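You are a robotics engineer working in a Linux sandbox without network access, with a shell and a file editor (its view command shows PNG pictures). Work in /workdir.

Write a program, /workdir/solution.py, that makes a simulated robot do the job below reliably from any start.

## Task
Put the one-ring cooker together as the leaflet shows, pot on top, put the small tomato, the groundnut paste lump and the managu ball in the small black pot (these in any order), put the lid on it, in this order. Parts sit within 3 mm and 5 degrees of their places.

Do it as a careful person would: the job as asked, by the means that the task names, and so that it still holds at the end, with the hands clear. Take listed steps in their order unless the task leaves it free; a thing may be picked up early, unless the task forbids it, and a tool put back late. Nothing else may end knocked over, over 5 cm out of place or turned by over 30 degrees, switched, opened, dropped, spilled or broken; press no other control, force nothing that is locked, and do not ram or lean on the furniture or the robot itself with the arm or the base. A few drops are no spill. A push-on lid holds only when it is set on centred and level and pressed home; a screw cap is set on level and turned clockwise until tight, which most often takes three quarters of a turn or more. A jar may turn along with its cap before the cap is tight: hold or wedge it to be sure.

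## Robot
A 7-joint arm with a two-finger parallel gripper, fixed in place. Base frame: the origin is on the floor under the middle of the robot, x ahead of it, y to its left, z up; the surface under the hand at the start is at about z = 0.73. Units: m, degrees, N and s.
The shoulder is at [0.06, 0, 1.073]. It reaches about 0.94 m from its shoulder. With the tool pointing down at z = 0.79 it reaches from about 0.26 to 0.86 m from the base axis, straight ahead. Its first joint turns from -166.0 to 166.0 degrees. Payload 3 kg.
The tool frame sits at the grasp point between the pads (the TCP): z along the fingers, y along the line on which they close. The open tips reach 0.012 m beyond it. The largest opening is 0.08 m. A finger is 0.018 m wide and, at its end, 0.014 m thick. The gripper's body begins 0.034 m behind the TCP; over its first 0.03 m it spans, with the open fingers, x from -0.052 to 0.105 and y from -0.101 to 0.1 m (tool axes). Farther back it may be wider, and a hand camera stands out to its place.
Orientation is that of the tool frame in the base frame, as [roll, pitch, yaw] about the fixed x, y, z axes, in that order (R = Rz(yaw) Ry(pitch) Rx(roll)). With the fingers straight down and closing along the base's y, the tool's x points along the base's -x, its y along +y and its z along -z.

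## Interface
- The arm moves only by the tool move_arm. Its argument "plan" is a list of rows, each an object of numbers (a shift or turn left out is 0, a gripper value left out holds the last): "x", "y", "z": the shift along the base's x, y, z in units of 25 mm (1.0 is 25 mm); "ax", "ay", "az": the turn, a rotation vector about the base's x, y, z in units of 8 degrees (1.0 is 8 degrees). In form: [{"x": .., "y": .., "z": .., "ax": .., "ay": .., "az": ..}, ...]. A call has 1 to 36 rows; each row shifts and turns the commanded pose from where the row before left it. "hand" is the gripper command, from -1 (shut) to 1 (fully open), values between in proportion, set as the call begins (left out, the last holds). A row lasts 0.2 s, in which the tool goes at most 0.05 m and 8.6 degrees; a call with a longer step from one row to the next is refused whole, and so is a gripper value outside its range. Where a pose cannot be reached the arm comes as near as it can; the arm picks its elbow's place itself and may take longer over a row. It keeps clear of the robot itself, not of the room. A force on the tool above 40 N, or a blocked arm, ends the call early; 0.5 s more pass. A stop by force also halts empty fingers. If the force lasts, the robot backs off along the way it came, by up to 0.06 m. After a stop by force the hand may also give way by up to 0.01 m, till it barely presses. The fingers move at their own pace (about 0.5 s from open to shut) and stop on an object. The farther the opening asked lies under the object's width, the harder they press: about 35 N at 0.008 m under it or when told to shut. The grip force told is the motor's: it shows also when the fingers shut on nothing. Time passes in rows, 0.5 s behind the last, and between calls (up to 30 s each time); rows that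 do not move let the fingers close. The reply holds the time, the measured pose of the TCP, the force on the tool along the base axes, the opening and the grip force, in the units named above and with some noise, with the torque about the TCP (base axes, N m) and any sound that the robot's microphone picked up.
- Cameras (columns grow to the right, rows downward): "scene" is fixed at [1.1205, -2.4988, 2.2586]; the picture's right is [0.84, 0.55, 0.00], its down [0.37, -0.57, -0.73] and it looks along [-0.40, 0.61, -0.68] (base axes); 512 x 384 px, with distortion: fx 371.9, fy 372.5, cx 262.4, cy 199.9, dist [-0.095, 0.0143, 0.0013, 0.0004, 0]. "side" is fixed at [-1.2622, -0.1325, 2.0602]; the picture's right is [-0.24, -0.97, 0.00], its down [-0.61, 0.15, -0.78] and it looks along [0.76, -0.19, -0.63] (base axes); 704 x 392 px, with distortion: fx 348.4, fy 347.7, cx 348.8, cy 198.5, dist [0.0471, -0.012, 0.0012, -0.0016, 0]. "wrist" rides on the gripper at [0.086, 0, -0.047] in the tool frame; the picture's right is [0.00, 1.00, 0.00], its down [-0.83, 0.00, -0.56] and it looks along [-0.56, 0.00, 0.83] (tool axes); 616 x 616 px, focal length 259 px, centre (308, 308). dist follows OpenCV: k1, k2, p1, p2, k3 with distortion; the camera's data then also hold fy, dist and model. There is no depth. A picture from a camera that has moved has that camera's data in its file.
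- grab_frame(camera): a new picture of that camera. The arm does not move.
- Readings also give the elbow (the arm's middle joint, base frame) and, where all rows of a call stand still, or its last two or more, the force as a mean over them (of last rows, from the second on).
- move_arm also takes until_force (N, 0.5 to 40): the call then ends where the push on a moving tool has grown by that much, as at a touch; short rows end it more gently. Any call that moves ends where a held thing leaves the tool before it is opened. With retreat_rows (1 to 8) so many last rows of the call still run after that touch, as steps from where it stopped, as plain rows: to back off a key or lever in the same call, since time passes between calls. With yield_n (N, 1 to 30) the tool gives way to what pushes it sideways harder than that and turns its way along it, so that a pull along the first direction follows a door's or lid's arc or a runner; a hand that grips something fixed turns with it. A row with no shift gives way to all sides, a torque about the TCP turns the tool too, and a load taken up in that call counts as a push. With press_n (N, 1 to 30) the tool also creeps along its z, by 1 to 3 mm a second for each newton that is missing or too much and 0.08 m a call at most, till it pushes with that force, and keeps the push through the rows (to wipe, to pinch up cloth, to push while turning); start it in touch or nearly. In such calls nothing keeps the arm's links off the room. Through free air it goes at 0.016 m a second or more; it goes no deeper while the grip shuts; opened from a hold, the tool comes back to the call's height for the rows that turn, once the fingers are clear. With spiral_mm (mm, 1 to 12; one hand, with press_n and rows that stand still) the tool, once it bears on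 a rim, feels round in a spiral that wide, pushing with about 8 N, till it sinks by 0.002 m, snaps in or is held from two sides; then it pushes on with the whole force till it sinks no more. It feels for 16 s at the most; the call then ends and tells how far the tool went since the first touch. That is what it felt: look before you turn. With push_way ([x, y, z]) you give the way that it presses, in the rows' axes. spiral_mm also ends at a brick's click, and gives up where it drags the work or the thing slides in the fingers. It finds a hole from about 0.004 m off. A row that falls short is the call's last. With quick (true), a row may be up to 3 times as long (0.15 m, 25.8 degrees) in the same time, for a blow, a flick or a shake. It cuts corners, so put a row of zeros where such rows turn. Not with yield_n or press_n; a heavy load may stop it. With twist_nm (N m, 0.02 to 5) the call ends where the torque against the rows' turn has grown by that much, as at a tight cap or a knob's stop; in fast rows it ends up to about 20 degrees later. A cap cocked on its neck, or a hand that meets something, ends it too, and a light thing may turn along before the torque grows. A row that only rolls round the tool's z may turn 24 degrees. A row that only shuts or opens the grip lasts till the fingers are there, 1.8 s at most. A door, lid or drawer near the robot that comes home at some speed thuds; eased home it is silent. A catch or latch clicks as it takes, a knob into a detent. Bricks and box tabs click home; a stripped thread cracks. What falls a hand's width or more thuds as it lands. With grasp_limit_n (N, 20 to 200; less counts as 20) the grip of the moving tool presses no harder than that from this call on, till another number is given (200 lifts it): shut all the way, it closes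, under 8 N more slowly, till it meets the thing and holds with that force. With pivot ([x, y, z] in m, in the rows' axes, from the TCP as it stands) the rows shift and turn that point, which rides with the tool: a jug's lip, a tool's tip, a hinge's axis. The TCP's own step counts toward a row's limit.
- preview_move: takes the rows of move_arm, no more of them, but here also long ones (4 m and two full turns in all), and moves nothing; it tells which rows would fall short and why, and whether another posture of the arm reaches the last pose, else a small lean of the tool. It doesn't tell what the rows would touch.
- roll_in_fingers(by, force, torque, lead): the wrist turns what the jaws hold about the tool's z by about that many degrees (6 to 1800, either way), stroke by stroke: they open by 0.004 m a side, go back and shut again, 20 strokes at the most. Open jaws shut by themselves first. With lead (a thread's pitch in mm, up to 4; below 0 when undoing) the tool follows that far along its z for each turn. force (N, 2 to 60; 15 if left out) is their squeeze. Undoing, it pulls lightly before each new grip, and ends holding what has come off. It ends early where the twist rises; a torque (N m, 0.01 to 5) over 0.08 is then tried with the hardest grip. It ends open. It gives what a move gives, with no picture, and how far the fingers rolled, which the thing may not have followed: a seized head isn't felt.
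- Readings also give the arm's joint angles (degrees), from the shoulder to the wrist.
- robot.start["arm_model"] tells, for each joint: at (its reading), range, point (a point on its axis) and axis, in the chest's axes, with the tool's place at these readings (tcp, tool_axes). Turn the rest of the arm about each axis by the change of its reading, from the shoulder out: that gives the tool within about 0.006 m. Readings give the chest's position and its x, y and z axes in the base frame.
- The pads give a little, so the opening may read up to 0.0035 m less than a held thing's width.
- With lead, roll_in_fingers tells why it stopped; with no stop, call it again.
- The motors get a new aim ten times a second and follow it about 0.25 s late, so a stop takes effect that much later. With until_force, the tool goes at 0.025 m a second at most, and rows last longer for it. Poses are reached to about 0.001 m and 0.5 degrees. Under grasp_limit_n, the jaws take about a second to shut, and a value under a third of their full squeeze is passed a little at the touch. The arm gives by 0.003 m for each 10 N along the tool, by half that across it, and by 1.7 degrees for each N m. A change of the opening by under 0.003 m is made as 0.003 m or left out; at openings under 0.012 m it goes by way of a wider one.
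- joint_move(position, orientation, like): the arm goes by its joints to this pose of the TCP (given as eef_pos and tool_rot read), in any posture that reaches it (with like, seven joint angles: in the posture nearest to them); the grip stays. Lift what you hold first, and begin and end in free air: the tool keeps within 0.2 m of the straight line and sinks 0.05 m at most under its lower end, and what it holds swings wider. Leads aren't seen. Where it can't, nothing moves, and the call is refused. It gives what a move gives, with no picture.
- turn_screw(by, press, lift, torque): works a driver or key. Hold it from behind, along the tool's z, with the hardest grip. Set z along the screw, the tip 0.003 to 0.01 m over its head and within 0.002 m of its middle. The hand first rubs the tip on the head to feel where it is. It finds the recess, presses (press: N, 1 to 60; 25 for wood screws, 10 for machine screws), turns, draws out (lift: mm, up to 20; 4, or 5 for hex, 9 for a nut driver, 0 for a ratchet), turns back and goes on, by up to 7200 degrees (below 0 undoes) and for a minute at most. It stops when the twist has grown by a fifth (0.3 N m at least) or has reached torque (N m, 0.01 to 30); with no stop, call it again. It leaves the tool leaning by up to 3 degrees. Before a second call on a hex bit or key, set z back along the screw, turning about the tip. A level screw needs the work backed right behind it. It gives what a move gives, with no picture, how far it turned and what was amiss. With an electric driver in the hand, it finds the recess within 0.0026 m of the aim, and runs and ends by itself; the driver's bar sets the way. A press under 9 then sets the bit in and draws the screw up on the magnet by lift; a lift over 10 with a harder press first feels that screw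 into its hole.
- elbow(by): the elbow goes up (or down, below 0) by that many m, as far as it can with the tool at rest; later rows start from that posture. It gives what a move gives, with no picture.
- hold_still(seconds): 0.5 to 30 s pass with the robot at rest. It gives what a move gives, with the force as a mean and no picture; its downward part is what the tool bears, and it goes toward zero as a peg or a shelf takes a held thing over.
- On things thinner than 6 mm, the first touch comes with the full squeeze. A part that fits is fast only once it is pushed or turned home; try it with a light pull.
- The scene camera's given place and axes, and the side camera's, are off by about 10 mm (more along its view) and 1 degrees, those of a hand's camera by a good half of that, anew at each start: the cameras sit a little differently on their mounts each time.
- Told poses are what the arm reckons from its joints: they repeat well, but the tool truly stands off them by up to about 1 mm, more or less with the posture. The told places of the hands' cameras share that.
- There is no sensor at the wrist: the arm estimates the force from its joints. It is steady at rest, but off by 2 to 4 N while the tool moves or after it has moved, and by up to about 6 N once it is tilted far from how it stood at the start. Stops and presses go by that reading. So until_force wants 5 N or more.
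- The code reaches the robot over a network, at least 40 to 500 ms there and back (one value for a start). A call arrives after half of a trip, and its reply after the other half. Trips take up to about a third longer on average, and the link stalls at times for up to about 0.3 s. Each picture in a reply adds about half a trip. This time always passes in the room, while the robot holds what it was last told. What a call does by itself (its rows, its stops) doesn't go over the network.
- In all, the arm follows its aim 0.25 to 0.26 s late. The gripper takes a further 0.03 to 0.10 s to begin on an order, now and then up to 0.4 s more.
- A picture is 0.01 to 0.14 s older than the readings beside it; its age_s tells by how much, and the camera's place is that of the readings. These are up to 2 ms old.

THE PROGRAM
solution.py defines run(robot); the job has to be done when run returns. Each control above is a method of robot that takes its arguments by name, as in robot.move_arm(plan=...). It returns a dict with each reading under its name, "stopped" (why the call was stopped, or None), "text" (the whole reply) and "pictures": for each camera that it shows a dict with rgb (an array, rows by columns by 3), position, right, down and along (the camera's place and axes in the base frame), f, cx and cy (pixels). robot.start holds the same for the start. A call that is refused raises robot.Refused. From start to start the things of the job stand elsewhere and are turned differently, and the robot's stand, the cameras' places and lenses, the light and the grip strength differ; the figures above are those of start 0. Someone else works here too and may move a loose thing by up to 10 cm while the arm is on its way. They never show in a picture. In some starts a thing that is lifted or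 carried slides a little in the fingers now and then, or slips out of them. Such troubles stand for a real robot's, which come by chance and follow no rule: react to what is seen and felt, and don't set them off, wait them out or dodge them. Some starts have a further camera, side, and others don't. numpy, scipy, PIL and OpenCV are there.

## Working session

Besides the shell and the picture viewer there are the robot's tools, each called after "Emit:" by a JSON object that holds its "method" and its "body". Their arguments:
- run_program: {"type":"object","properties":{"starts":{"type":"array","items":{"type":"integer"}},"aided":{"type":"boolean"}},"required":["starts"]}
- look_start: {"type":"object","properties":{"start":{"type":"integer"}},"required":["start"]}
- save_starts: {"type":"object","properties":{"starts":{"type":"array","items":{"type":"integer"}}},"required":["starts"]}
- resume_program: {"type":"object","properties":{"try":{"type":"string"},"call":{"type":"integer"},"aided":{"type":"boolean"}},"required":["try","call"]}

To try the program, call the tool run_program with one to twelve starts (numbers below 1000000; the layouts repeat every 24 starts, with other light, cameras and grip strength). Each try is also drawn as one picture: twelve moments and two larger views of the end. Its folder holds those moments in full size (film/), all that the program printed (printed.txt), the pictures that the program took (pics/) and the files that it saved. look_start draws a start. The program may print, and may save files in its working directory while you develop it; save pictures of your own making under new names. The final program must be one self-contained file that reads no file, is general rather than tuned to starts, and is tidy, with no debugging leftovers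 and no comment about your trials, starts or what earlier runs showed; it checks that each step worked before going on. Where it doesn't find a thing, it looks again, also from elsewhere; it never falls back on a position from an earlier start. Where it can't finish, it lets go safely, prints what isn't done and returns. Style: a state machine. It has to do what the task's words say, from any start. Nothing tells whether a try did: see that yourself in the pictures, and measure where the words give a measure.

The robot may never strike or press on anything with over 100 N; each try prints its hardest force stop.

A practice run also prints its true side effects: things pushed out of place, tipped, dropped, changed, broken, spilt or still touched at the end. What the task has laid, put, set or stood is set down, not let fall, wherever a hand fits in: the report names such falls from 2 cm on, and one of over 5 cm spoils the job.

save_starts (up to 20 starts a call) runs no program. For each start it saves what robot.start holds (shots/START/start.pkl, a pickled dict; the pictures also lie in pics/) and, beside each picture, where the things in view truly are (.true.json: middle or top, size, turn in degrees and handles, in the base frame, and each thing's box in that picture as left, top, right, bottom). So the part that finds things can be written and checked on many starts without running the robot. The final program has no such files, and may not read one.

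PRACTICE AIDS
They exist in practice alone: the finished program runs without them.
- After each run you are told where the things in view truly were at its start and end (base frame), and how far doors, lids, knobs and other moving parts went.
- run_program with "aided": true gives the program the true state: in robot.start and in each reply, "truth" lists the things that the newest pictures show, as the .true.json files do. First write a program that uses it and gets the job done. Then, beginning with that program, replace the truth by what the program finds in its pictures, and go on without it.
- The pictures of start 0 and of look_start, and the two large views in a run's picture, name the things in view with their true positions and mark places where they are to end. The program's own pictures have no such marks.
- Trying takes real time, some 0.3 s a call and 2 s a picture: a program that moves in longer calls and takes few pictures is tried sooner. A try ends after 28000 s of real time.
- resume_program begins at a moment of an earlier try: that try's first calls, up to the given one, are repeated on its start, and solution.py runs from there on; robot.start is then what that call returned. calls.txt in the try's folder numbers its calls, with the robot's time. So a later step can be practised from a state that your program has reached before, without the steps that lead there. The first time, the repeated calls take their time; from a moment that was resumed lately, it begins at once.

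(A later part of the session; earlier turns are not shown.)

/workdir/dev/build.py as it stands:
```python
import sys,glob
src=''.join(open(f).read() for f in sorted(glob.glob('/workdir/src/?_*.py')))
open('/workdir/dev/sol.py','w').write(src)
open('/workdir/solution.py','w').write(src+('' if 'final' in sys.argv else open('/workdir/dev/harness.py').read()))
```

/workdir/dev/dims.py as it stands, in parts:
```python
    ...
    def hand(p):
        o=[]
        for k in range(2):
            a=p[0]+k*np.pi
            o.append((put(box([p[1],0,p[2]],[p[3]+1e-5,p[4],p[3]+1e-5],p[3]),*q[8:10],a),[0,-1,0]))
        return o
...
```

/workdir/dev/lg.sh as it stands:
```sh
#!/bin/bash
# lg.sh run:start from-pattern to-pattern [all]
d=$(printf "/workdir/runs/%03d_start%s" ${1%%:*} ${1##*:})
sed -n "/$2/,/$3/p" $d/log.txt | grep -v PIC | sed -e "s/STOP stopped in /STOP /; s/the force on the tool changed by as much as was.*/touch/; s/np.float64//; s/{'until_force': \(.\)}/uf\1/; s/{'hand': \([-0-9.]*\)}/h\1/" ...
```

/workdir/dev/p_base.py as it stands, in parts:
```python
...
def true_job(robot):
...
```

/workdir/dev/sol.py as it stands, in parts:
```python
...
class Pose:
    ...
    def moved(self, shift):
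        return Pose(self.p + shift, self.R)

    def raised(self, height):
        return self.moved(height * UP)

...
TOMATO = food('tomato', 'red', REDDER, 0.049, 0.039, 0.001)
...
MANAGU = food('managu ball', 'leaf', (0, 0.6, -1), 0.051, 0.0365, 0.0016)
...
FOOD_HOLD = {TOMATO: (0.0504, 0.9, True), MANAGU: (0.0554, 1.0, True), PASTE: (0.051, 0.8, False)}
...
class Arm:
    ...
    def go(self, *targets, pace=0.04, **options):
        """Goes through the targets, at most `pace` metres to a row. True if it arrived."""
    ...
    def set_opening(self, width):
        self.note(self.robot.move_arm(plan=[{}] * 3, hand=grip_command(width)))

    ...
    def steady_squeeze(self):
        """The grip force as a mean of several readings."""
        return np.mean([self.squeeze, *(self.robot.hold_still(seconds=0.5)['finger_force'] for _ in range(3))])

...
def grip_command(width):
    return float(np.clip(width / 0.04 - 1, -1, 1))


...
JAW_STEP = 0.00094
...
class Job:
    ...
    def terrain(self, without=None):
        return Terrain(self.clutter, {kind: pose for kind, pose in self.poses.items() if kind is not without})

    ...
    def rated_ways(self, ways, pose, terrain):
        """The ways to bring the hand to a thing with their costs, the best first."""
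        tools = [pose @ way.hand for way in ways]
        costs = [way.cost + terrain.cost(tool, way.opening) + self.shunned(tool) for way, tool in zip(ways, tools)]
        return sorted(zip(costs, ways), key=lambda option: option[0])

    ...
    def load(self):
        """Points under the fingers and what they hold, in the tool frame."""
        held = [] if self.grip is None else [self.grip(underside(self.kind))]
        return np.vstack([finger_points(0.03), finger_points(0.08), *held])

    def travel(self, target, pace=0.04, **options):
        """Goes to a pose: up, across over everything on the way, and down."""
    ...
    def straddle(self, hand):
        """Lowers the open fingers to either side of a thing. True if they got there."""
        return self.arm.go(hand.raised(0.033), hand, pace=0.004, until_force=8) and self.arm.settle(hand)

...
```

```bash
cd /workdir/dev; for r in 27:112 57:125 27:114 57:131; do echo "--- $r"; ./lg.sh $r "grasp groundnut paste -> CARRY" "search groundnut\|set_down groundnut" all | sed -E "s/ s-?[0-9]+ p\S+ r\S+//; s/F\[.*\]//" | grep -v "measure\|seconds" | cut -c1-130 | head -32; done
```

```text
--- 27:112
== grasp groundnut paste -> CARRY cpu0.1
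  #247 526.3s n7  [0.5232, -0.2347, 0.7876] w0.0443 g0.1     
  #248 532.4s n25  [0.8335, -0.181, 0.9552] w0.0443 g0.0     
  #249 533.8s n3  [0.8334, -0.1817, 0.932] w0.0443 g0.1     
== carry groundnut paste -> LINE_UP cpu0.4
   held False [0.833, -0.1821, 0.9094] y-49.8 t0.2 slid [0. 0. 0.] 0.05/40 c0.00 
== line_up groundnut paste -> LOSS cpu0.3
  #254 539.9s n3 h1.0 [0.8334, -0.1817, 0.932] w0.08 g0.1     
== loss groundnut paste -> SEARCH cpu0.0
  #255 542.2s n7  [0.7364, -0.1585, 0.9856] w0.08 g0.1     
  #257 548.5s n25  [0.8261, -0.1563, 1.0063] w0.08 g0.1     
  #259 556.8s n35  [0.8297, -0.0821, 0.9876] w0.08 g0.0     
   locate groundnut paste False
  #261 559.7s n7  [0.8135, -0.0804, 1.1207] w0.08 g0.1     
  #262 564.2s n19  [0.3733, -0.3229, 1.1199] w0.08 g0.0     
  #264 567.3s n10  [0.4991, -0.0999, 1.1201] w0.08 g0.0     
  #266 570.4s n10  [0.4822, 0.1544, 1.12] w0.08 g0.0     
  #268 577.5s n30  [0.848, 0.1405, 1.0606] w0.08 g0.0     
  #270 580.9s n12  [0.8385, -0.1791, 1.0603] w0.08 g0.0     
  #272 584.4s n12  [0.7075, -0.4693, 1.0599] w0.08 g0.0     
   locate groundnut paste True [0.5109, -0.2474, 0.738] y0.0 t0.0 0.91/138 c0.90 err[-0.1, -0.4, -0.5] dy4.0 tt0
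== search groundnut paste -> APPROACH cpu2.9
== grasp groundnut paste -> CARRY cpu0.0
  #289 619.5s n7  [0.5108, -0.2466, 0.7872] w0.0474 g0.7     
  #290 625.8s n26  [0.8335, -0.1815, 0.9558] w0.0474 g0.8     
  #291 626.8s n0 {'by': 0.2} [0.8335, -0.1815, 0.9559] w0.0474 g0.7    el-18 
  #292 628.1s n3  [0.8331, -0.1823, 0.9311] w0.0474 g0.9     
== carry groundnut paste -> LINE_UP cpu0.4
   held True [0.8332, -0.1831, 0.9086] y-20.3 t0.3 slid [-0.2 -0.1  0.1] 0.84/43 c0.94 err[1.2, -0.1, 0.0] dy4.7 tt0
== line_up groundnut paste -> SET_DOWN cpu0.7
  #294 632.2s n12 uf7 [0.8335, -0.1825, 0.8931] w0.0474 g0.8     
  #295 635.4s n12 uf5 [0.8338, -0.1811, 0.8791] w0.0474 g0.5     
--- 57:125
== grasp groundnut paste -> CARRY cpu0.1
  #266 537.6s n7  [0.5691, -0.0792, 0.7875] w0.0451 g0.0     
  #267 543.3s n23  [0.835, -0.0143, 0.9561] w0.0451 g0.0     
  #268 544.6s n3  [0.8348, -0.014, 0.9309] w0.0451 g0.0     
== carry groundnut paste -> LINE_UP cpu0.3
   held False [0.8344, -0.0131, 0.9087] y10.1 t0.4 slid [0. 0. 0.] 0.15/47 c0.00 
== line_up groundnut paste -> LOSS cpu0.2
  #273 550.1s n3 h1.0 [0.8348, -0.0141, 0.9311] w0.08 g0.0     
== loss groundnut paste -> SEARCH cpu0.0
  #274 552.4s n7  [0.7382, -0.0378, 0.9859] w0.08 g0.1     
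  #276 556.4s n14  [0.7863, 0.0732, 0.9856] w0.08 g0.1     
  #277 557.7s n0 {'by': 0.2} [0.7865, 0.0727, 0.9861] w0.08 g0.1    el-7 
  #279 565.0s n30  [0.8281, 0.0121, 1.0042] w0.08 g0.0     
   locate groundnut paste False
  #281 567.4s n6  [0.8284, 0.0121, 1.1205] w0.08 g0.0     
  #282 573.3s n26  [0.4315, -0.2562, 1.1203] w0.08 g0.0     
  #284 576.3s n10  [0.5099, -0.0123, 1.1203] w0.08 g0.0     
  #286 579.3s n10  [0.4443, 0.2345, 1.1195] w0.08 g0.0     
  #288 586.2s n30  [0.7861, 0.2835, 1.0603] w0.08 g0.0     
  #290 589.4s n11  [0.8393, -0.0208, 1.0604] w0.08 g0.0     
  #292 592.6s n11  [0.7696, -0.324, 1.0606] w0.08 g0.0     
   locate groundnut paste True [0.5676, -0.071, 0.738] y-0.0 t0.0 1.00/220 c0.94 err[-1.4, 0.0, -0.5] dy-6.0 tt0
== search groundnut paste -> APPROACH cpu2.3
== grasp groundnut paste -> CARRY cpu0.1
  #325 658.8s n7  [0.568, -0.0714, 0.7876] w0.0453 g0.8     
  #326 664.4s n23  [0.8351, -0.0137, 0.9561] w0.0451 g0.1     
  #327 665.6s n3  [0.8347, -0.0146, 0.9315] w0.0451 g0.1     
== carry groundnut paste -> LINE_UP cpu0.3
   held False [0.8343, -0.0136, 0.9091] y10.1 t0.1 slid [0. 0. 0.] 0.17/47 c0.00 
== line_up groundnut paste -> LOSS cpu0.2
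  #332 671.2s n3 h1.0 [0.8347, -0.0146, 0.9316] w0.08 g0.1     
== loss groundnut paste -> SEARCH cpu0.0
--- 27:114
== grasp groundnut paste -> CARRY cpu0.1
  #259 513.9s n7  [0.4217, 0.226, 0.7888] w0.0441 g0.0     
  #260 520.1s n26  [0.7162, 0.4439, 0.9553] w0.0441 g0.1     
  #261 521.3s n3  [0.717, 0.4448, 0.945] w0.0441 g0.1     
== carry groundnut paste -> LINE_UP cpu0.4
   held False [0.7172, 0.4456, 0.9226] y-30.0 t0.2 slid [0. 0. 0.] 0.00/52 c0.01 
== line_up groundnut paste -> LOSS cpu0.3
  #266 526.4s n3 h1.0 [0.717, 0.4448, 0.945] w0.08 g0.0     
== loss groundnut paste -> SEARCH cpu0.0
  #267 528.6s n7  [0.6174, 0.438, 0.9863] w0.08 g0.1     
  #269 532.6s n15  [0.6982, 0.347, 0.9864] w0.08 g0.0     
  #271 537.2s n18  [0.6933, 0.4569, 1.0061] w0.08 g0.1     
   locate groundnut paste False
  #273 539.5s n6  [0.6929, 0.4568, 1.1201] w0.08 g0.2     
  #274 545.7s n28  [0.5093, 0.0192, 1.1198] w0.08 g0.2     
  #276 548.5s n10  [0.426, 0.2601, 1.1206] w0.08 g0.1     
  #278 551.3s n10  [0.2255, 0.4183, 1.1202] w0.08 g0.1     
  #280 558.1s n30  [0.4831, 0.6883, 1.0607] w0.08 g0.1     
  #282 561.3s n12  [0.7171, 0.4683, 1.0597] w0.08 g0.1     
  #284 564.5s n12  [0.8493, 0.1743, 1.0603] w0.08 g0.0     
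   locate groundnut paste True [0.4078, 0.2183, 0.738] y0.0 t0.0 1.00/289 c0.93 err[-0.2, -0.7, -0.5] dy-5.0 tt0
== search groundnut paste -> APPROACH cpu2.9
== grasp groundnut paste -> CARRY cpu0.1
  #323 636.3s n7  [0.4068, 0.2184, 0.789] w0.0444 g1.1     
  #324 642.6s n27  [0.7172, 0.4447, 0.9552] w0.0444 g0.4     
  #325 643.9s n3  [0.7159, 0.4446, 0.946] w0.0444 g0.4     
== carry groundnut paste -> LINE_UP cpu0.4
   held True [0.7197, 0.4452, 0.9204] y-0.1 t0.3 slid [-3.7 -0.1  3.3] 0.81/53 c0.91 err[2.7, -0.9, -2.1] dy-7.1 tt16
  #327 646.9s n8  [0.7214, 0.4389, 0.9589] w0.0444 g0.3     
  #328 648.5s n5  [0.7198, 0.4385, 0.9451] w0.0444 g0.9     
   held True [0.7235, 0.4385, 0.9191] y-10.2 t0.2 slid [-3.7 -0.2  3.4] 0.92/52 c0.90 err[1.5, -0.5, -2.5] dy-7.2 tt16
== line_up groundnut paste -> SET_DOWN cpu1.3
--- 57:131
== grasp groundnut paste -> CARRY cpu0.1
  #243 519.6s n7  [0.4864, 0.0294, 0.7882] w0.0475 g0.1     
  #244 525.5s n24  [0.7853, -0.0629, 0.9553] w0.0475 g0.0     
  #245 526.8s n3  [0.7857, -0.0617, 0.9315] w0.0475 g0.1     
== carry groundnut paste -> LINE_UP cpu0.3
   held False [0.7852, -0.0618, 0.9089] y9.9 t0.1 slid [0. 0. 0.] 0.14/43 c0.10 
== line_up groundnut paste -> LOSS cpu0.2
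  #250 532.7s n3 h1.0 [0.7858, -0.0617, 0.9316] w0.08 g0.0     
== loss groundnut paste -> SEARCH cpu0.0
  #251 535.0s n7  [0.6883, -0.0789, 0.9855] w0.08 g0.0     
  #253 539.2s n14  [0.7773, -0.1611, 0.9859] w0.08 g0.0     
  #255 543.9s n17  [0.8213, -0.0742, 1.0043] w0.08 g0.0     
  #256 545.2s n0 {'by': 0.2} [0.8215, -0.0742, 1.0038] w0.08 g0.0    el10 
   locate groundnut paste False
  #258 547.7s n6  [0.8214, -0.0742, 1.1205] w0.08 g0.1     
  #259 555.0s n32  [0.4119, -0.2818, 1.1207] w0.08 g0.1     
  #261 558.1s n10  [0.5088, -0.0452, 1.1196] w0.08 g0.0     
  #263 561.2s n10  [0.4606, 0.2067, 1.1203] w0.08 g0.0     
  #265 568.4s n30  [0.7612, 0.2167, 1.0612] w0.08 g0.1     
  #267 571.7s n11  [0.7898, -0.0737, 1.0589] w0.08 g0.0     
  #269 575.0s n11  [0.7028, -0.3531, 1.0604] w0.08 g0.0     
   locate groundnut paste True [0.4896, 0.0327, 0.7438] y0.1 t4.0 0.80/268 c0.87 err[3.1, -0.3, -0.8] dy-4.9 tt56
== search groundnut paste -> APPROACH cpu2.4
== grasp groundnut paste -> CARRY cpu0.0
  #286 610.0s n7  [0.4894, 0.0311, 0.7872] w0.0483 g0.7     
  #287 615.8s n24  [0.7857, -0.0628, 0.9562] w0.0483 g0.7     
  #288 617.2s n3  [0.7853, -0.0617, 0.9315] w0.0483 g1.0     
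== carry groundnut paste -> LINE_UP cpu0.3
   held True [0.7809, -0.0626, 0.911] y10.1 t0.1 slid [ 3.8 -0.  -2.2] 0.77/48 c0.78 err[-0.1, -0.6, 0.5] dy-1.9 tt61
== line_up groundnut paste -> SET_DOWN cpu0.5
  #290 621.3s n12 uf7 [0.7855, -0.063, 0.8936] w0.0483 g0.6     
  #291 624.4s n12 uf5 [0.7859, -0.0629, 0.8786] w0.0483 g1.0     
```

```bash
cd /workdir; cat > solution.py <<'EOF'
def run(robot):
    def f(r): return f"{r['opening']*1000:.1f}/{r['finger_force']}"+('S' if r['stopped'] else '')
    print(f(robot.move_arm(plan=[{}]*3,hand=49/40-1,grasp_limit_n=20)),[f(robot.hold_still(seconds=0.5)) for _ in range(8)])
    robot.move_arm(plan=[{}]*3,hand=0.7)
EOF
cd dev; ./lg.sh 73:147 "choose managu" "choose tomato" | grep -v "^  #" | cut -c1-135 | head -70
```

```text
== choose managu ball -> APPROACH cpu0.0
   plan ([-11.542, 0.43, 0.76, 0.0, 0.0, 0.0], 0.0, None) cpu0.5
   track managu ball True [0.4805, -0.0869, 0.738] y0.0 t0.0 1.00/71 c0.86 err[-0.5, -0.9, -2.1] dy3.0 tt0
   track managu ball True [0.4798, -0.0866, 0.738] y0.0 t0.0 0.97/66 c0.91 err[-1.2, -0.6, -2.1] dy3.0 tt0
== approach managu ball -> GRASP cpu1.0
== grasp managu ball -> RECOVER cpu0.1
== recover managu ball -> APPROACH cpu0.0
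   plan ([-11.662, 0.429, 0.76, 30.0, 0.0, -0.0], 0.0, None) cpu0.6
   track managu ball True [0.4805, -0.0874, 0.738] y-0.0 t0.0 1.00/71 c0.83 err[-0.5, -0.4, -2.1] dy3.0 tt0
   track managu ball True [0.4804, -0.0869, 0.738] y-0.0 t0.0 1.00/66 c0.77 err[-0.6, 0.1, -2.1] dy3.0 tt0
== approach managu ball -> GRASP cpu1.2
== grasp managu ball -> RECOVER cpu0.1
== recover managu ball -> APPROACH cpu0.0
   plan ([-11.684, 0.429, 0.76, -40.0, 0.0, 0.0], 0.0, None) cpu0.5
   locate cooker False
   track managu ball True [0.4799, -0.0876, 0.738] y0.0 t0.0 1.00/71 c0.83 err[-1.1, -0.6, -2.1] dy1.0 tt0
   track managu ball True [0.4795, -0.087, 0.738] y0.0 t0.0 1.00/66 c0.81 err[-1.5, 0.0, -2.1] dy1.0 tt0
== approach managu ball -> GRASP cpu1.3
== grasp managu ball -> CARRY cpu0.2
== carry managu ball -> LINE_UP cpu0.5
   held True [0.7715, -0.0428, 0.9087] y-10.0 t0.3 slid [0.6 0.1 0.7] 0.92/51 c0.60 err[-1.4, 1.2, -0.4] dy7.0 tt0
   measure cooker [0.7505, -0.0192, 0.73] y-0.0 t0.0 0.00/0 c0.00 err[0.5, 0.8, -0.0] dy-0.0 tt0
   measure pot [0.7501, -0.0193, 0.834] y90.1 t0.0 0.93/198 c0.71 err[0.1, 0.7, -0.0] dy0.1 tt0
== line_up managu ball -> RECOVER cpu0.9
   held False [0.7552, -0.0484, 0.9733] y-40.0 t0.2 slid [0.6 0.1 0.7] 0.24/49 c0.01 
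== recover managu ball -> LOSS cpu0.3
== loss managu ball -> SEARCH cpu0.0
   locate managu ball False
   locate managu ball False
== search managu ball -> SEARCH cpu3.0
   locate managu ball False
== search managu ball -> SEARCH cpu1.7
   locate managu ball False
== search managu ball -> SEARCH cpu1.8
   locate managu ball False
== search managu ball -> SEARCH cpu1.8
   locate managu ball True [0.7382, -0.0562, 0.838] y0.0 t0.0 0.40/163 c0.35 err[-0.8, 0.8, -2.1] dy0.0 tt0
== search managu ball -> APPROACH cpu2.0
== approach managu ball -> VERIFY cpu0.0
   measure cooker [0.7505, -0.0192, 0.73] y-0.0 t0.0 1.00/64 c0.10 err[0.5, 0.8, -0.0] dy-0.0 tt0
   measure pot [0.7505, -0.0194, 0.834] y90.1 t0.0 1.00/310 c0.76 err[0.5, 0.6, -0.0] dy0.1 tt0
   locate managu ball True [0.7388, -0.0562, 0.838] y0.0 t0.0 0.52/61 c0.61 err[-0.2, 0.8, -2.1] dy0.0 tt0
   seated pot True [-0.1 -0.5 -0. ] [0.7505, -0.0194, 0.834] y90.1 t0.0
== verify managu ball -> CHOOSE cpu0.7
== choose tomato -> APPROACH cpu0.0
```

Emit:
{"method": "resume_program", "body": {"try": "073_start151", "call": 121}}

```text
start 151: the program ran to its end; ended at 275 s after 10 calls; force stops 0; side effects: none; picture: runs/079_start151/film.png
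truly, at the start (base frame, m): burner crown middle [0.826, 0.159, 0.74], turned -28.0 degrees; little burner cap middle [0.815, 0.338, 0.737], turned 144.0 degrees; square pan support middle [0.565, 0.234, 0.753], turned -117.0 degrees; small black pot middle [0.492, -0.28, 0.769], turned -98.0 degrees; small tomato middle [0.577, 0.07, 0.757], turned 20.0 degrees; pot top [0.492, -0.28, 0.734], turned -98.0 degrees; groundnut paste lump middle [0.576, -0.09, 0.755], turned -90.0 degrees; managu ball middle [0.577, -0.009, 0.758], turned -90.0 degrees; steel pot lid middle [0.786, -0.295, 0.75], turned -77.0 degrees; prep board middle [0.577, -0.01, 0.734], turned -90.0 degrees
truly, at the end (base frame, m): burner crown middle [0.75, -0.02, 0.802], turned -45.0 degrees; square pan support middle [0.751, -0.02, 0.811], turned -90.0 degrees; small black pot middle [0.751, -0.02, 0.873], turned -90.0 degrees; small tomato middle [0.577, 0.07, 0.757], turned 20.0 degrees; pot top [0.751, -0.02, 0.838], turned -90.0 degrees; groundnut paste lump middle [0.576, -0.09, 0.755], turned -90.0 degrees; managu ball middle [0.577, -0.008, 0.758], turned -90.0 degrees; steel pot lid middle [0.786, -0.295, 0.75], turned -77.0 degrees; prep board middle [0.577, -0.01, 0.734], turned -90.0 degrees; one-ring cooker middle [0.748, -0.02, 0.769], turned -90.0 degrees; crank grip middle [0.655, 0.39, 0.758], turned -90.0 degrees; leaflet middle [0.986, 0.045, 0.863], turned -90.0 degrees; spindle cap middle [0.73, 0.382, 0.74], turned -90.0 degrees; upper burr middle [0.565, 0.415, 0.74], turned -90.0 degrees
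50.3/5.8 ['50.3/5.3', '50.3/6.0', '50.3/5.3', '50.3/5.8', '50.3/5.2', '50.3/5.3', '50.3/5.9', '50.3/5.3']
```

```bash
cd /workdir; cat > solution.py <<'EOF'
def run(robot):
    def f(r): return f"{r['opening']*1000:.1f}/{r['finger_force']}"+('S' if r['stopped'] else '')
    for w in (52,51,50,49,48,47,46):
        robot.move_arm(plan=[{}]*3,hand=58/40-1,grasp_limit_n=20)
        print(w,f(robot.move_arm(plan=[{}]*3,hand=w/40-1)),[f(robot.hold_still(seconds=0.5)) for _ in range(3)])
    robot.move_arm(plan=[{}]*3,hand=0.7)
EOF
```

```text
(no output)
```

Emit:
{"method": "resume_program", "body": {"try": "073_start151", "call": 121}}

```text
start 151: the program ran to its end; ended at 308 s after 36 calls; force stops 0; side effects: none; picture: runs/080_start151/film.png
truly, at the start (base frame, m): burner crown middle [0.826, 0.159, 0.74], turned -28.0 degrees; little burner cap middle [0.815, 0.338, 0.737], turned 144.0 degrees; square pan support middle [0.565, 0.234, 0.753], turned -117.0 degrees; small black pot middle [0.492, -0.28, 0.769], turned -98.0 degrees; small tomato middle [0.577, 0.07, 0.757], turned 20.0 degrees; pot top [0.492, -0.28, 0.734], turned -98.0 degrees; groundnut paste lump middle [0.576, -0.09, 0.755], turned -90.0 degrees; managu ball middle [0.577, -0.009, 0.758], turned -90.0 degrees; steel pot lid middle [0.786, -0.295, 0.75], turned -77.0 degrees; prep board middle [0.577, -0.01, 0.734], turned -90.0 degrees
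truly, at the end (base frame, m): burner crown middle [0.75, -0.02, 0.802], turned -45.0 degrees; square pan support middle [0.751, -0.02, 0.811], turned -90.0 degrees; small black pot middle [0.751, -0.02, 0.873], turned -90.0 degrees; small tomato middle [0.577, 0.07, 0.757], turned 20.0 degrees; groundnut paste lump middle [0.576, -0.09, 0.755], turned -90.0 degrees; managu ball middle [0.577, -0.008, 0.758], turned -91.0 degrees; steel pot lid middle [0.786, -0.295, 0.75], turned -77.0 degrees; prep board middle [0.577, -0.01, 0.734], turned -90.0 degrees; one-ring cooker middle [0.748, -0.02, 0.769], turned -90.0 degrees; crank grip middle [0.655, 0.39, 0.758], turned -90.0 degrees; leaflet middle [0.986, 0.045, 0.863], turned -90.0 degrees; spindle cap middle [0.73, 0.382, 0.74], turned -90.0 degrees; upper burr middle [0.565, 0.415, 0.74], turned -90.0 degrees
52 52.2/0.1 ['52.5/0.7', '52.5/0.0', '52.5/0.5']
51 48.8/15.3S ['48.8/15.8', '48.8/15.2', '48.8/15.3']
50 51.0/2.5 ['51.0/3.0', '51.0/2.9', '51.0/2.9']
49 50.5/4.9 ['50.5/4.7', '50.5/4.5', '50.5/4.3']
48 50.0/7.5 ['50.0/7.4', '50.0/7.3', '50.0/7.3']
47 49.5/8.5 ['49.5/9.0', '49.5/9.3', '49.5/9.0']
46 49.0/12.5 ['49.0/12.0', '49.0/12.4', '49.0/12.3']
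```

```bash
cd /workdir/dev; python3 - <<'EOF'
import pickle
rec=pickle.load(open('/workdir/runs/073_start151/rec.pkl','rb'))
for n in (389,390,391):
    print(rec[n][1]['text'][:900]); print('--')
EOF
```

```text
time_s: 683.0
eef_pos: [0.5771, -0.0898, 0.7605]
tool_rot: [-180.0, 0.1, -170.3]
force: [1.7, -0.5, 1.9]
mean force: [1.79, -0.25, 2.0]
moment: [0.16, 0.2, -0.04]
opening: 0.053
finger_force: 0.1
joint angles: [-4.5, 30.8, -4.4, 130.0, 6.9, 19.3, -24.6]
elbow: [0.2911, -0.025, 1.302]
joints allow a turn about the tool's z of: [180.0, -230.0]
chest position: [0.0001, -0.0001, 1.0731]
chest axes: [[1.0, 0.0, 0.0], [0.0, 1.0, 0.0], [0.0, 0.0, 1.0]]
--
time_s: 684.2
eef_pos: [0.5771, -0.0899, 0.7605]
tool_rot: [-180.0, 0.1, -170.3]
force: [1.8, -0.6, 1.9]
mean force: [1.77, -0.57, 1.85]
moment: [0.15, 0.2, -0.04]
opening: 0.044
finger_force: 2.7
joint angles: [-4.5, 30.8, -4.4, 130.0, 6.9, 19.3, -24.6]
elbow: [0.2911, -0.025, 1.302]
joints allow a turn about the tool's z of: [180.0, -230.0]
chest position: [0.0001, -0.0001, 1.0731]
chest axes: [[1.0, 0.0, 0.0], [0.0, 1.0, 0.0], [0.0, 0.0, 1.0]]
stopped in row 3: the held thing left the tool; the commanded pose is now the measured one
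--
time_s: 685.3
eef_pos: [0.5772, -0.0899, 0.7605]
tool_rot: [-180.0, 0.1, -170.3]
force: [1.8, -0.6, 1.6]
mean force: [1.75, -0.5, 1.81]
moment: [0.16, 0.2, -0.04]
opening: 0.0415
finger_force: 10.0
joint angles: [-4.5, 30.8, -4.4, 130.0, 6.9, 19.3, -24.5]
elbow: [0.2911, -0.025, 1.302]
chest position: [0.0001, -0.0001, 1.0731]
chest axes: [[1.0, 0.0, 0.0], [0.0, 1.0, 0.0], [0.0, 0.0, 1.0]]
--
```

```bash
cd /workdir/dev; cat > ../solution.py <<'EOF'
import numpy as np
def run(robot):
    def mv(w,plan=[{}]*3,**kw): return robot.move_arm(plan=plan,hand=w/40-1,**kw)
    def f(r): return f"{r['opening']*1000:.1f}/{r['finger_force']}"+('S' if r['stopped'] else '')
    def spin(d): robot.move_arm(plan=[{'z':0.8}]*2+[{'az':d/8/6}]*6+[{'z':-0.2}]*8+[{}]*2)
    for name,plan,limit in [('1 still',[{}],100),('1 moving',[{'az':0.01}],100),('1 still nolimit',[{}],200),('8 still',[{}]*8,100)]:
        mv(62,grasp_limit_n=limit); spin(45)
        mv(50.8); out=[]
        for t in np.arange(47.9,40,-0.94):
            a=mv(t+6.6); r=mv(t,plan); s=[r]+[robot.hold_still(seconds=0.5) for _ in range(2)]
            out.append(f'{t:.1f}[{r["time_s"]-a["time_s"]:.1f}]>'+','.join(f(x) for x in s))
        print(name,' '.join(out))
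EOF
```

```text
(no output)
```

Emit:
{"method": "resume_program", "body": {"try": "073_start151", "call": 362}}

```text
start 151: the program ran to its end; ended at 851 s after 156 calls; force stops 0; side effects: mg paste is still touched; picture: runs/081_start151/film.png
truly, at the start (base frame, m): burner crown middle [0.826, 0.159, 0.74], turned -28.0 degrees; little burner cap middle [0.815, 0.338, 0.737], turned 144.0 degrees; square pan support middle [0.565, 0.234, 0.753], turned -117.0 degrees; small black pot middle [0.492, -0.28, 0.769], turned -98.0 degrees; small tomato middle [0.577, 0.07, 0.757], turned 20.0 degrees; pot top [0.492, -0.28, 0.734], turned -98.0 degrees; groundnut paste lump middle [0.576, -0.09, 0.755], turned -90.0 degrees; managu ball middle [0.577, -0.009, 0.758], turned -90.0 degrees; steel pot lid middle [0.786, -0.295, 0.75], turned -77.0 degrees; prep board middle [0.577, -0.01, 0.734], turned -90.0 degrees
truly, at the end (base frame, m): square pan support middle [0.751, -0.02, 0.811], turned -90.0 degrees; small black pot middle [0.751, -0.02, 0.873], turned -90.0 degrees; groundnut paste lump middle [0.575, -0.092, 0.755], turned -90.0 degrees; steel pot lid middle [0.786, -0.295, 0.75], turned -77.0 degrees; prep board middle [0.577, -0.01, 0.734], turned -90.0 degrees; one-ring cooker middle [0.748, -0.02, 0.769], turned -90.0 degrees; leaflet middle [0.986, 0.045, 0.863], turned -90.0 degrees
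1 still 47.9[0.8]>47.8/0.0,47.8/0.1,47.8/0.0 47.0[1.0]>47.0/0.5,47.0/0.1,47.0/0.2 46.0[0.8]>42.5/12.0,45.7/0.2,46.0/0.9 45.1[1.1]>40.0/9.2S,45.5/0.5,45.5/0.1 44.1[1.2]>39.0/9.1S,40.5/12.2,44.5/5.9 43.2[1.2]>43.0/5.3,41.5/2.3,41.5/2.0 42.3[1.2]>37.5/10.0S,42.5/0.9,42.5/0.9 41.3[1.3]>36.7/11.2S,41.5/0.9,41.5/1.8 40.4[1.3]>36.0/10.7S,40.8/1.0,40.8/1.5
1 moving 47.9[1.3]>47.8/0.1,47.8/0.0,47.8/0.0 47.0[1.3]>46.7/0.0,46.7/0.1,46.7/0.0 46.0[0.8]>45.7/0.1,45.7/0.0,45.7/0.1 45.1[1.3]>45.0/0.0,45.0/0.7,45.0/0.3 44.1[1.3]>44.0/0.0,44.0/0.8,44.0/0.8 43.2[1.3]>42.5/1.3S,42.3/1.0,42.3/0.7 42.3[1.2]>42.5/0.0S,42.0/0.0,42.5/1.1 41.3[1.1]>37.2/1.3S,41.3/18.7,41.5/0.9 40.4[1.6]>40.0/2.1S,40.0/1.9,40.0/2.1
1 still nolimit 47.9[1.2]>46.5/0.9,46.2/1.3,46.2/1.0 47.0[0.8]>46.2/5.8,47.0/5.1,47.0/1.0 46.0[0.8]>45.5/6.1,45.7/9.7,46.5/0.7 45.1[1.3]>39.8/8.7S,45.5/1.0,45.5/0.9 44.1[0.8]>43.7/4.3,42.8/1.8,42.8/2.0 43.2[1.6]>41.5/3.9S,41.5/15.5,43.2/10.9 42.3[1.2]>40.5/4.1S,38.7/12.3,39.5/13.6 41.3[1.2]>40.0/3.2S,39.8/2.7,39.8/2.6 40.4[1.2]>39.0/3.7S,38.7/2.9,38.7/3.2
8 still 47.9[2.4]>47.8/0.1,47.8/0.0,47.8/0.1 47.0[2.2]>46.7/0.3,46.7/0.4,46.7/0.1 46.0[2.4]>46.0/0.1,46.0/0.5,46.0/0.7 45.1[2.2]>45.2/0.4,45.2/0.7,45.2/1.1 44.1[1.2]>38.2/7.7S,44.2/0.6,44.2/1.2 43.2[1.3]>43.5/0.1S,43.5/1.1,43.5/1.1 42.3[1.1]>42.5/0.0S,51.0/0.1,42.5/0.5 41.3[1.0]>39.8/3.3S,39.3/14.9,38.0/12.3 40.4[1.3]>35.5/9.8S,40.5/0.9,40.5/5.1
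```

```bash
cd /workdir/dev; cat > p_jump.py <<'EOF'
def run(robot):
    job=true_job(robot); arm=job.arm; rng=np.random.default_rng(int(job.poses[MANAGU].p[0]*1e5))
    print('full',robot.move_arm(plan=[{}]*8,hand=-1,grasp_limit_n=100)['finger_force']); robot.move_arm(plan=[{}]*3,hand=1,grasp_limit_n=20)
    for kind in (MANAGU,TOMATO):
      out=[]
      for n in (3,4,5,3,4,5):
        job.kind=kind; te=job.terrain(kind); p=job.poses[kind].moved(np.r_[rng.normal(0,0.0008,2),0])
        ways=[w for c,w in job.rated_ways(job.ways[kind],p,te) if c<2.5 and w.cost<0.3]
        if not ways: continue
        job.way=ways[rng.integers(len(ways))]; hand=p@job.way.hand
        job.travel(hand.raised(0.04),hand=grip_command(job.way.opening))
        if not job.straddle(hand): continue
        arm.set_opening(FOOD_HOLD[kind][0]); w=arm.opening
        for i in range(10):
            arm.set_opening(w+6*JAW_STEP); arm.set_opening(w-JAW_STEP); w=max(arm.opening,w-2*JAW_STEP)
            g=arm.steady_squeeze() if arm.squeeze>0.1 else 0
            if g>0.3: break
        s=f'{g:.1f}'
        arm.set_opening(w+6*JAW_STEP); arm.set_opening(w-n*JAW_STEP); r=robot.hold_still(seconds=0.5)
        out.append(f"{s}-{n}>{arm.squeeze}{'S' if arm.stopped else ''},{r['finger_force']}(e{(r['opening']-w+n*JAW_STEP)*1000:.1f})")
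        arm.set_opening(job.way.opening); arm.go(hand.raised(0.06)); job.update()
      print(kind.name[:3],' '.join(out))
EOF
python3 build.py final; cat p_base.py p_jump.py >> ../solution.py
```

```text
(no output)
```

Emit:
{"method": "run_program", "body": {"starts": [151,147,148,158], "aided": true}}

```text
start 151: the program ran to its end; ended at 367 s after 257 calls; force stops 0; side effects: none; picture: runs/082_start151/film.png
truly, at the start (base frame, m): burner crown middle [0.826, 0.159, 0.74], turned -28.0 degrees; little burner cap middle [0.815, 0.338, 0.737], turned 144.0 degrees; square pan support middle [0.565, 0.234, 0.753], turned -117.0 degrees; small black pot middle [0.492, -0.28, 0.769], turned -98.0 degrees; small tomato middle [0.577, 0.07, 0.757], turned 20.0 degrees; pot top [0.492, -0.28, 0.734], turned -98.0 degrees; groundnut paste lump middle [0.576, -0.09, 0.755], turned -90.0 degrees; managu ball middle [0.577, -0.009, 0.758], turned -90.0 degrees; steel pot lid middle [0.786, -0.295, 0.75], turned -77.0 degrees; prep board middle [0.577, -0.01, 0.734], turned -90.0 degrees
truly, at the end (base frame, m): burner crown middle [0.826, 0.159, 0.74], turned -28.0 degrees; little burner cap middle [0.815, 0.338, 0.737], turned 144.0 degrees; square pan support middle [0.565, 0.234, 0.753], turned -117.0 degrees; small black pot middle [0.492, -0.28, 0.769], turned -98.0 degrees; small tomato middle [0.577, 0.067, 0.757], turned 20.0 degrees; groundnut paste lump middle [0.576, -0.09, 0.755], turned -90.0 degrees; managu ball middle [0.576, -0.011, 0.758], turned -90.0 degrees; steel pot lid middle [0.786, -0.295, 0.75], turned -77.0 degrees; prep board middle [0.577, -0.01, 0.734], turned -90.0 degrees; one-ring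 cooker middle [0.748, -0.02, 0.769], turned -90.0 degrees; crank grip middle [0.655, 0.39, 0.758], turned -90.0 degrees; upper burr middle [0.565, 0.415, 0.74], turned -90.0 degrees; spindle cap middle [0.73, 0.382, 0.74], turned -90.0 degrees; leaflet middle [0.986, 0.045, 0.863], turned -90.0 degrees; lower burr middle [0.565, 0.505, 0.737], turned -90.0 degrees
full 16.3
man 0.5-3>5.7,5.6(e1.1) 0.4-4>5.1,5.1(e1.6) 3.7-5>12.4,12.1(e2.7) 3.3-3>7.4,6.7(e1.6) 3.1-4>8.8,8.8(e2.4) 0.9-5>7.9,7.9(e2.2)
tom 2.9-3>6.9,6.7(e1.3) 0.6-4>6.3,5.7(e1.5) 1.2-5>8.6,8.1(e2.2) 0.6-3>3.1,3.0(e1.0) 3.1-4>7.2,8.1(e2.2) 1.6-5>9.1,8.7(e2.5)

start 147: the program ran to its end; ended at 211 s after 149 calls; force stops 0; side effects: none; picture: runs/082_start147/film.png
truly, at the start (base frame, m): burner crown middle [0.825, 0.255, 0.74], turned 168.0 degrees; little burner cap middle [0.728, 0.209, 0.737], turned -28.0 degrees; square pan support middle [0.539, 0.245, 0.753], turned 12.0 degrees; small black pot middle [0.536, -0.255, 0.769], turned -173.0 degrees; small tomato middle [0.56, -0.091, 0.757], turned -73.0 degrees; groundnut paste lump middle [0.4, -0.082, 0.755], turned 177.0 degrees; managu ball middle [0.481, -0.086, 0.758], turned 177.0 degrees; steel pot lid middle [0.771, -0.287, 0.75], turned -91.0 degrees; crank grip middle [0.655, 0.39, 0.758], turned -90.0 degrees; upper burr middle [0.565, 0.415, 0.74], turned -90.0 degrees; spindle cap middle [0.73, 0.382, 0.74], turned -90.0 degrees; spacer collar middle [0.655, 0.455, 0.745], turned -90.0 degrees; prep board middle [0.48, -0.087, 0.734], turned 177.0 degrees; one-ring cooker middle [0.748, -0.02, 0.769], turned -90.0 degrees
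truly, at the end (base frame, m): burner crown middle [0.825, 0.255, 0.74], turned 168.0 degrees; little burner cap middle [0.728, 0.209, 0.737], turned -28.0 degrees; square pan support middle [0.539, 0.245, 0.753], turned 12.0 degrees; small black pot middle [0.536, -0.255, 0.769], turned -173.0 degrees; small tomato middle [0.56, -0.091, 0.757], turned -73.0 degrees; groundnut paste lump middle [0.4, -0.082, 0.755], turned 177.0 degrees; managu ball middle [0.485, -0.08, 0.758], turned 176.0 degrees; steel pot lid middle [0.771, -0.287, 0.75], turned -91.0 degrees; prep board middle [0.48, -0.087, 0.734], turned 177.0 degrees; one-ring cooker middle [0.748, -0.02, 0.769], turned -90.0 degrees
full 34.0
man 1.5-3>6.4,6.4(e1.2) 0.7-4>8.0,7.2(e1.6) 0.4-5>7.6,8.1(e1.7) 2.5-3>6.6,6.7(e1.5) 0.5-4>5.8,6.7(e1.4) 1.5-5>11.9,12.9(e1.9)
tom

start 148: the program ran to its end; ended at 575 s after 355 calls; force stops 0; side effects: none; picture: runs/082_start148/film.png
truly, at the start (base frame, m): burner crown middle [0.743, 0.192, 0.74], turned -141.0 degrees; little burner cap middle [0.85, 0.332, 0.737], turned 179.0 degrees; square pan support middle [0.547, 0.286, 0.753], turned -106.0 degrees; small black pot middle [0.536, -0.216, 0.769], turned -89.0 degrees; small tomato middle [0.41, 0.076, 0.757], turned 110.0 degrees; pot top [0.536, -0.216, 0.734], turned -89.0 degrees; groundnut paste lump middle [0.57, 0.074, 0.755], turned 0.0 degrees; managu ball middle [0.489, 0.075, 0.758], turned 0.0 degrees; steel pot lid middle [0.777, -0.199, 0.75], turned -93.0 degrees; prep board middle [0.49, 0.075, 0.734], turned 0.0 degrees; one-ring cooker middle [0.748, 0.03, 0.769], turned -90.0 degrees
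truly, at the end (base frame, m): burner crown middle [0.743, 0.192, 0.74], turned -141.0 degrees; little burner cap middle [0.85, 0.332, 0.737], turned 179.0 degrees; square pan support middle [0.547, 0.286, 0.753], turned -106.0 degrees; small black pot middle [0.536, -0.216, 0.769], turned -89.0 degrees; small tomato middle [0.41, 0.075, 0.757], turned 107.0 degrees; groundnut paste lump middle [0.57, 0.074, 0.755], turned 0.0 degrees; managu ball middle [0.487, 0.071, 0.758], turned -1.0 degrees; steel pot lid middle [0.777, -0.199, 0.75], turned -93.0 degrees; prep board middle [0.49, 0.075, 0.734], turned 0.0 degrees; one-ring cooker middle [0.748, 0.03, 0.769], turned -90.0 degrees; upper burr middle [0.565, 0.465, 0.74], turned -90.0 degrees; crank grip middle [0.655, 0.44, 0.758], turned -90.0 degrees
full 25.0
man 3.4-3>9.4,10.0(e1.2) 0.0-4>0.6,0.0(e0.4) 0.0-5>0.1,0.2(e-0.3) 0.0-3>2.6,1.6(e0.4) 0.0-4>5.2,5.3(e0.2) 3.6-5>15.9,15.7(e2.2)
tom 0.8-3>0.1S,0.2(e0.4) 0.8-4>8.9,9.6(e1.0) 0.0-5>7.2,7.3(e0.9) 1.2-3>19.4S,0.9(e0.0) 0.1-4>0.1,0.1(e-0.0) 0.0-5>8.4,8.6(e1.5)

start 158: the program ran to its end; ended at 519 s after 304 calls; force stops 0; side effects: mg greens broken; picture: runs/082_start158/film.png
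truly, at the start (base frame, m): burner crown middle [0.825, 0.064, 0.74], turned 116.0 degrees; little burner cap middle [0.909, 0.198, 0.737], turned 72.0 degrees; square pan support middle [0.634, 0.109, 0.753], turned 81.0 degrees; small black pot middle [0.494, -0.364, 0.769], turned 65.0 degrees; small tomato middle [0.4, -0.055, 0.757], turned 111.0 degrees; pot top [0.494, -0.364, 0.734], turned 65.0 degrees; groundnut paste lump middle [0.56, -0.053, 0.755], turned 1.0 degrees; managu ball middle [0.479, -0.054, 0.758], turned 1.0 degrees; steel pot lid middle [0.796, -0.401, 0.75], turned -88.0 degrees; upper burr middle [0.565, 0.315, 0.74], turned -90.0 degrees; crank grip middle [0.655, 0.29, 0.758], turned -90.0 degrees; lower burr middle [0.565, 0.405, 0.737], turned -90.0 degrees; spacer collar middle [0.655, 0.355, 0.745], turned -90.0 degrees; feed worm middle [0.655, 0.418, 0.747], turned -90.0 degrees; spindle cap middle [0.73, 0.282, 0.74], turned -90.0 degrees; mill thumb nut middle [0.73, 0.347, 0.739], turned -90.0 degrees
truly, at the end (base frame, m): burner crown middle [0.825, 0.064, 0.74], turned 116.0 degrees; little burner cap middle [0.909, 0.198, 0.737], turned 72.0 degrees; square pan support middle [0.634, 0.109, 0.753], turned 81.0 degrees; small black pot middle [0.494, -0.364, 0.769], turned 65.0 degrees; small tomato middle [0.399, -0.054, 0.757], turned 109.0 degrees; pot top [0.494, -0.364, 0.734], turned 65.0 degrees; groundnut paste lump middle [0.56, -0.053, 0.755], turned 1.0 degrees; managu ball middle [0.478, -0.057, 0.758], turned 1.0 degrees; steel pot lid middle [0.796, -0.401, 0.75], turned -88.0 degrees; prep board middle [0.48, -0.054, 0.734], turned 1.0 degrees; one-ring cooker middle [0.748, -0.12, 0.769], turned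 -90.0 degrees; upper burr middle [0.565, 0.315, 0.74], turned -90.0 degrees; crank grip middle [0.655, 0.29, 0.758], turned -90.0 degrees
full 32.9
man 0.5-3>6.0,6.3(e0.3) 0.7-4>4.2S,3.6(e0.6) 5.2-5>17.4,17.0(e2.7) 0.4-3>2.2S,0.0(e0.3) 5.1-4>16.7,16.7(e1.7) 2.7-5>16.3,17.2(e1.8)
tom 0.9-3>5.4,5.0(e0.9) 0.4-4>6.8,7.5(e1.3) 0.9-5>13.0,13.2(e1.5) 0.5-3>6.4S,6.5(e0.3) 0.4-4>7.5,8.0(e0.6) 1.1-5>14.5,14.3(e1.5)
```

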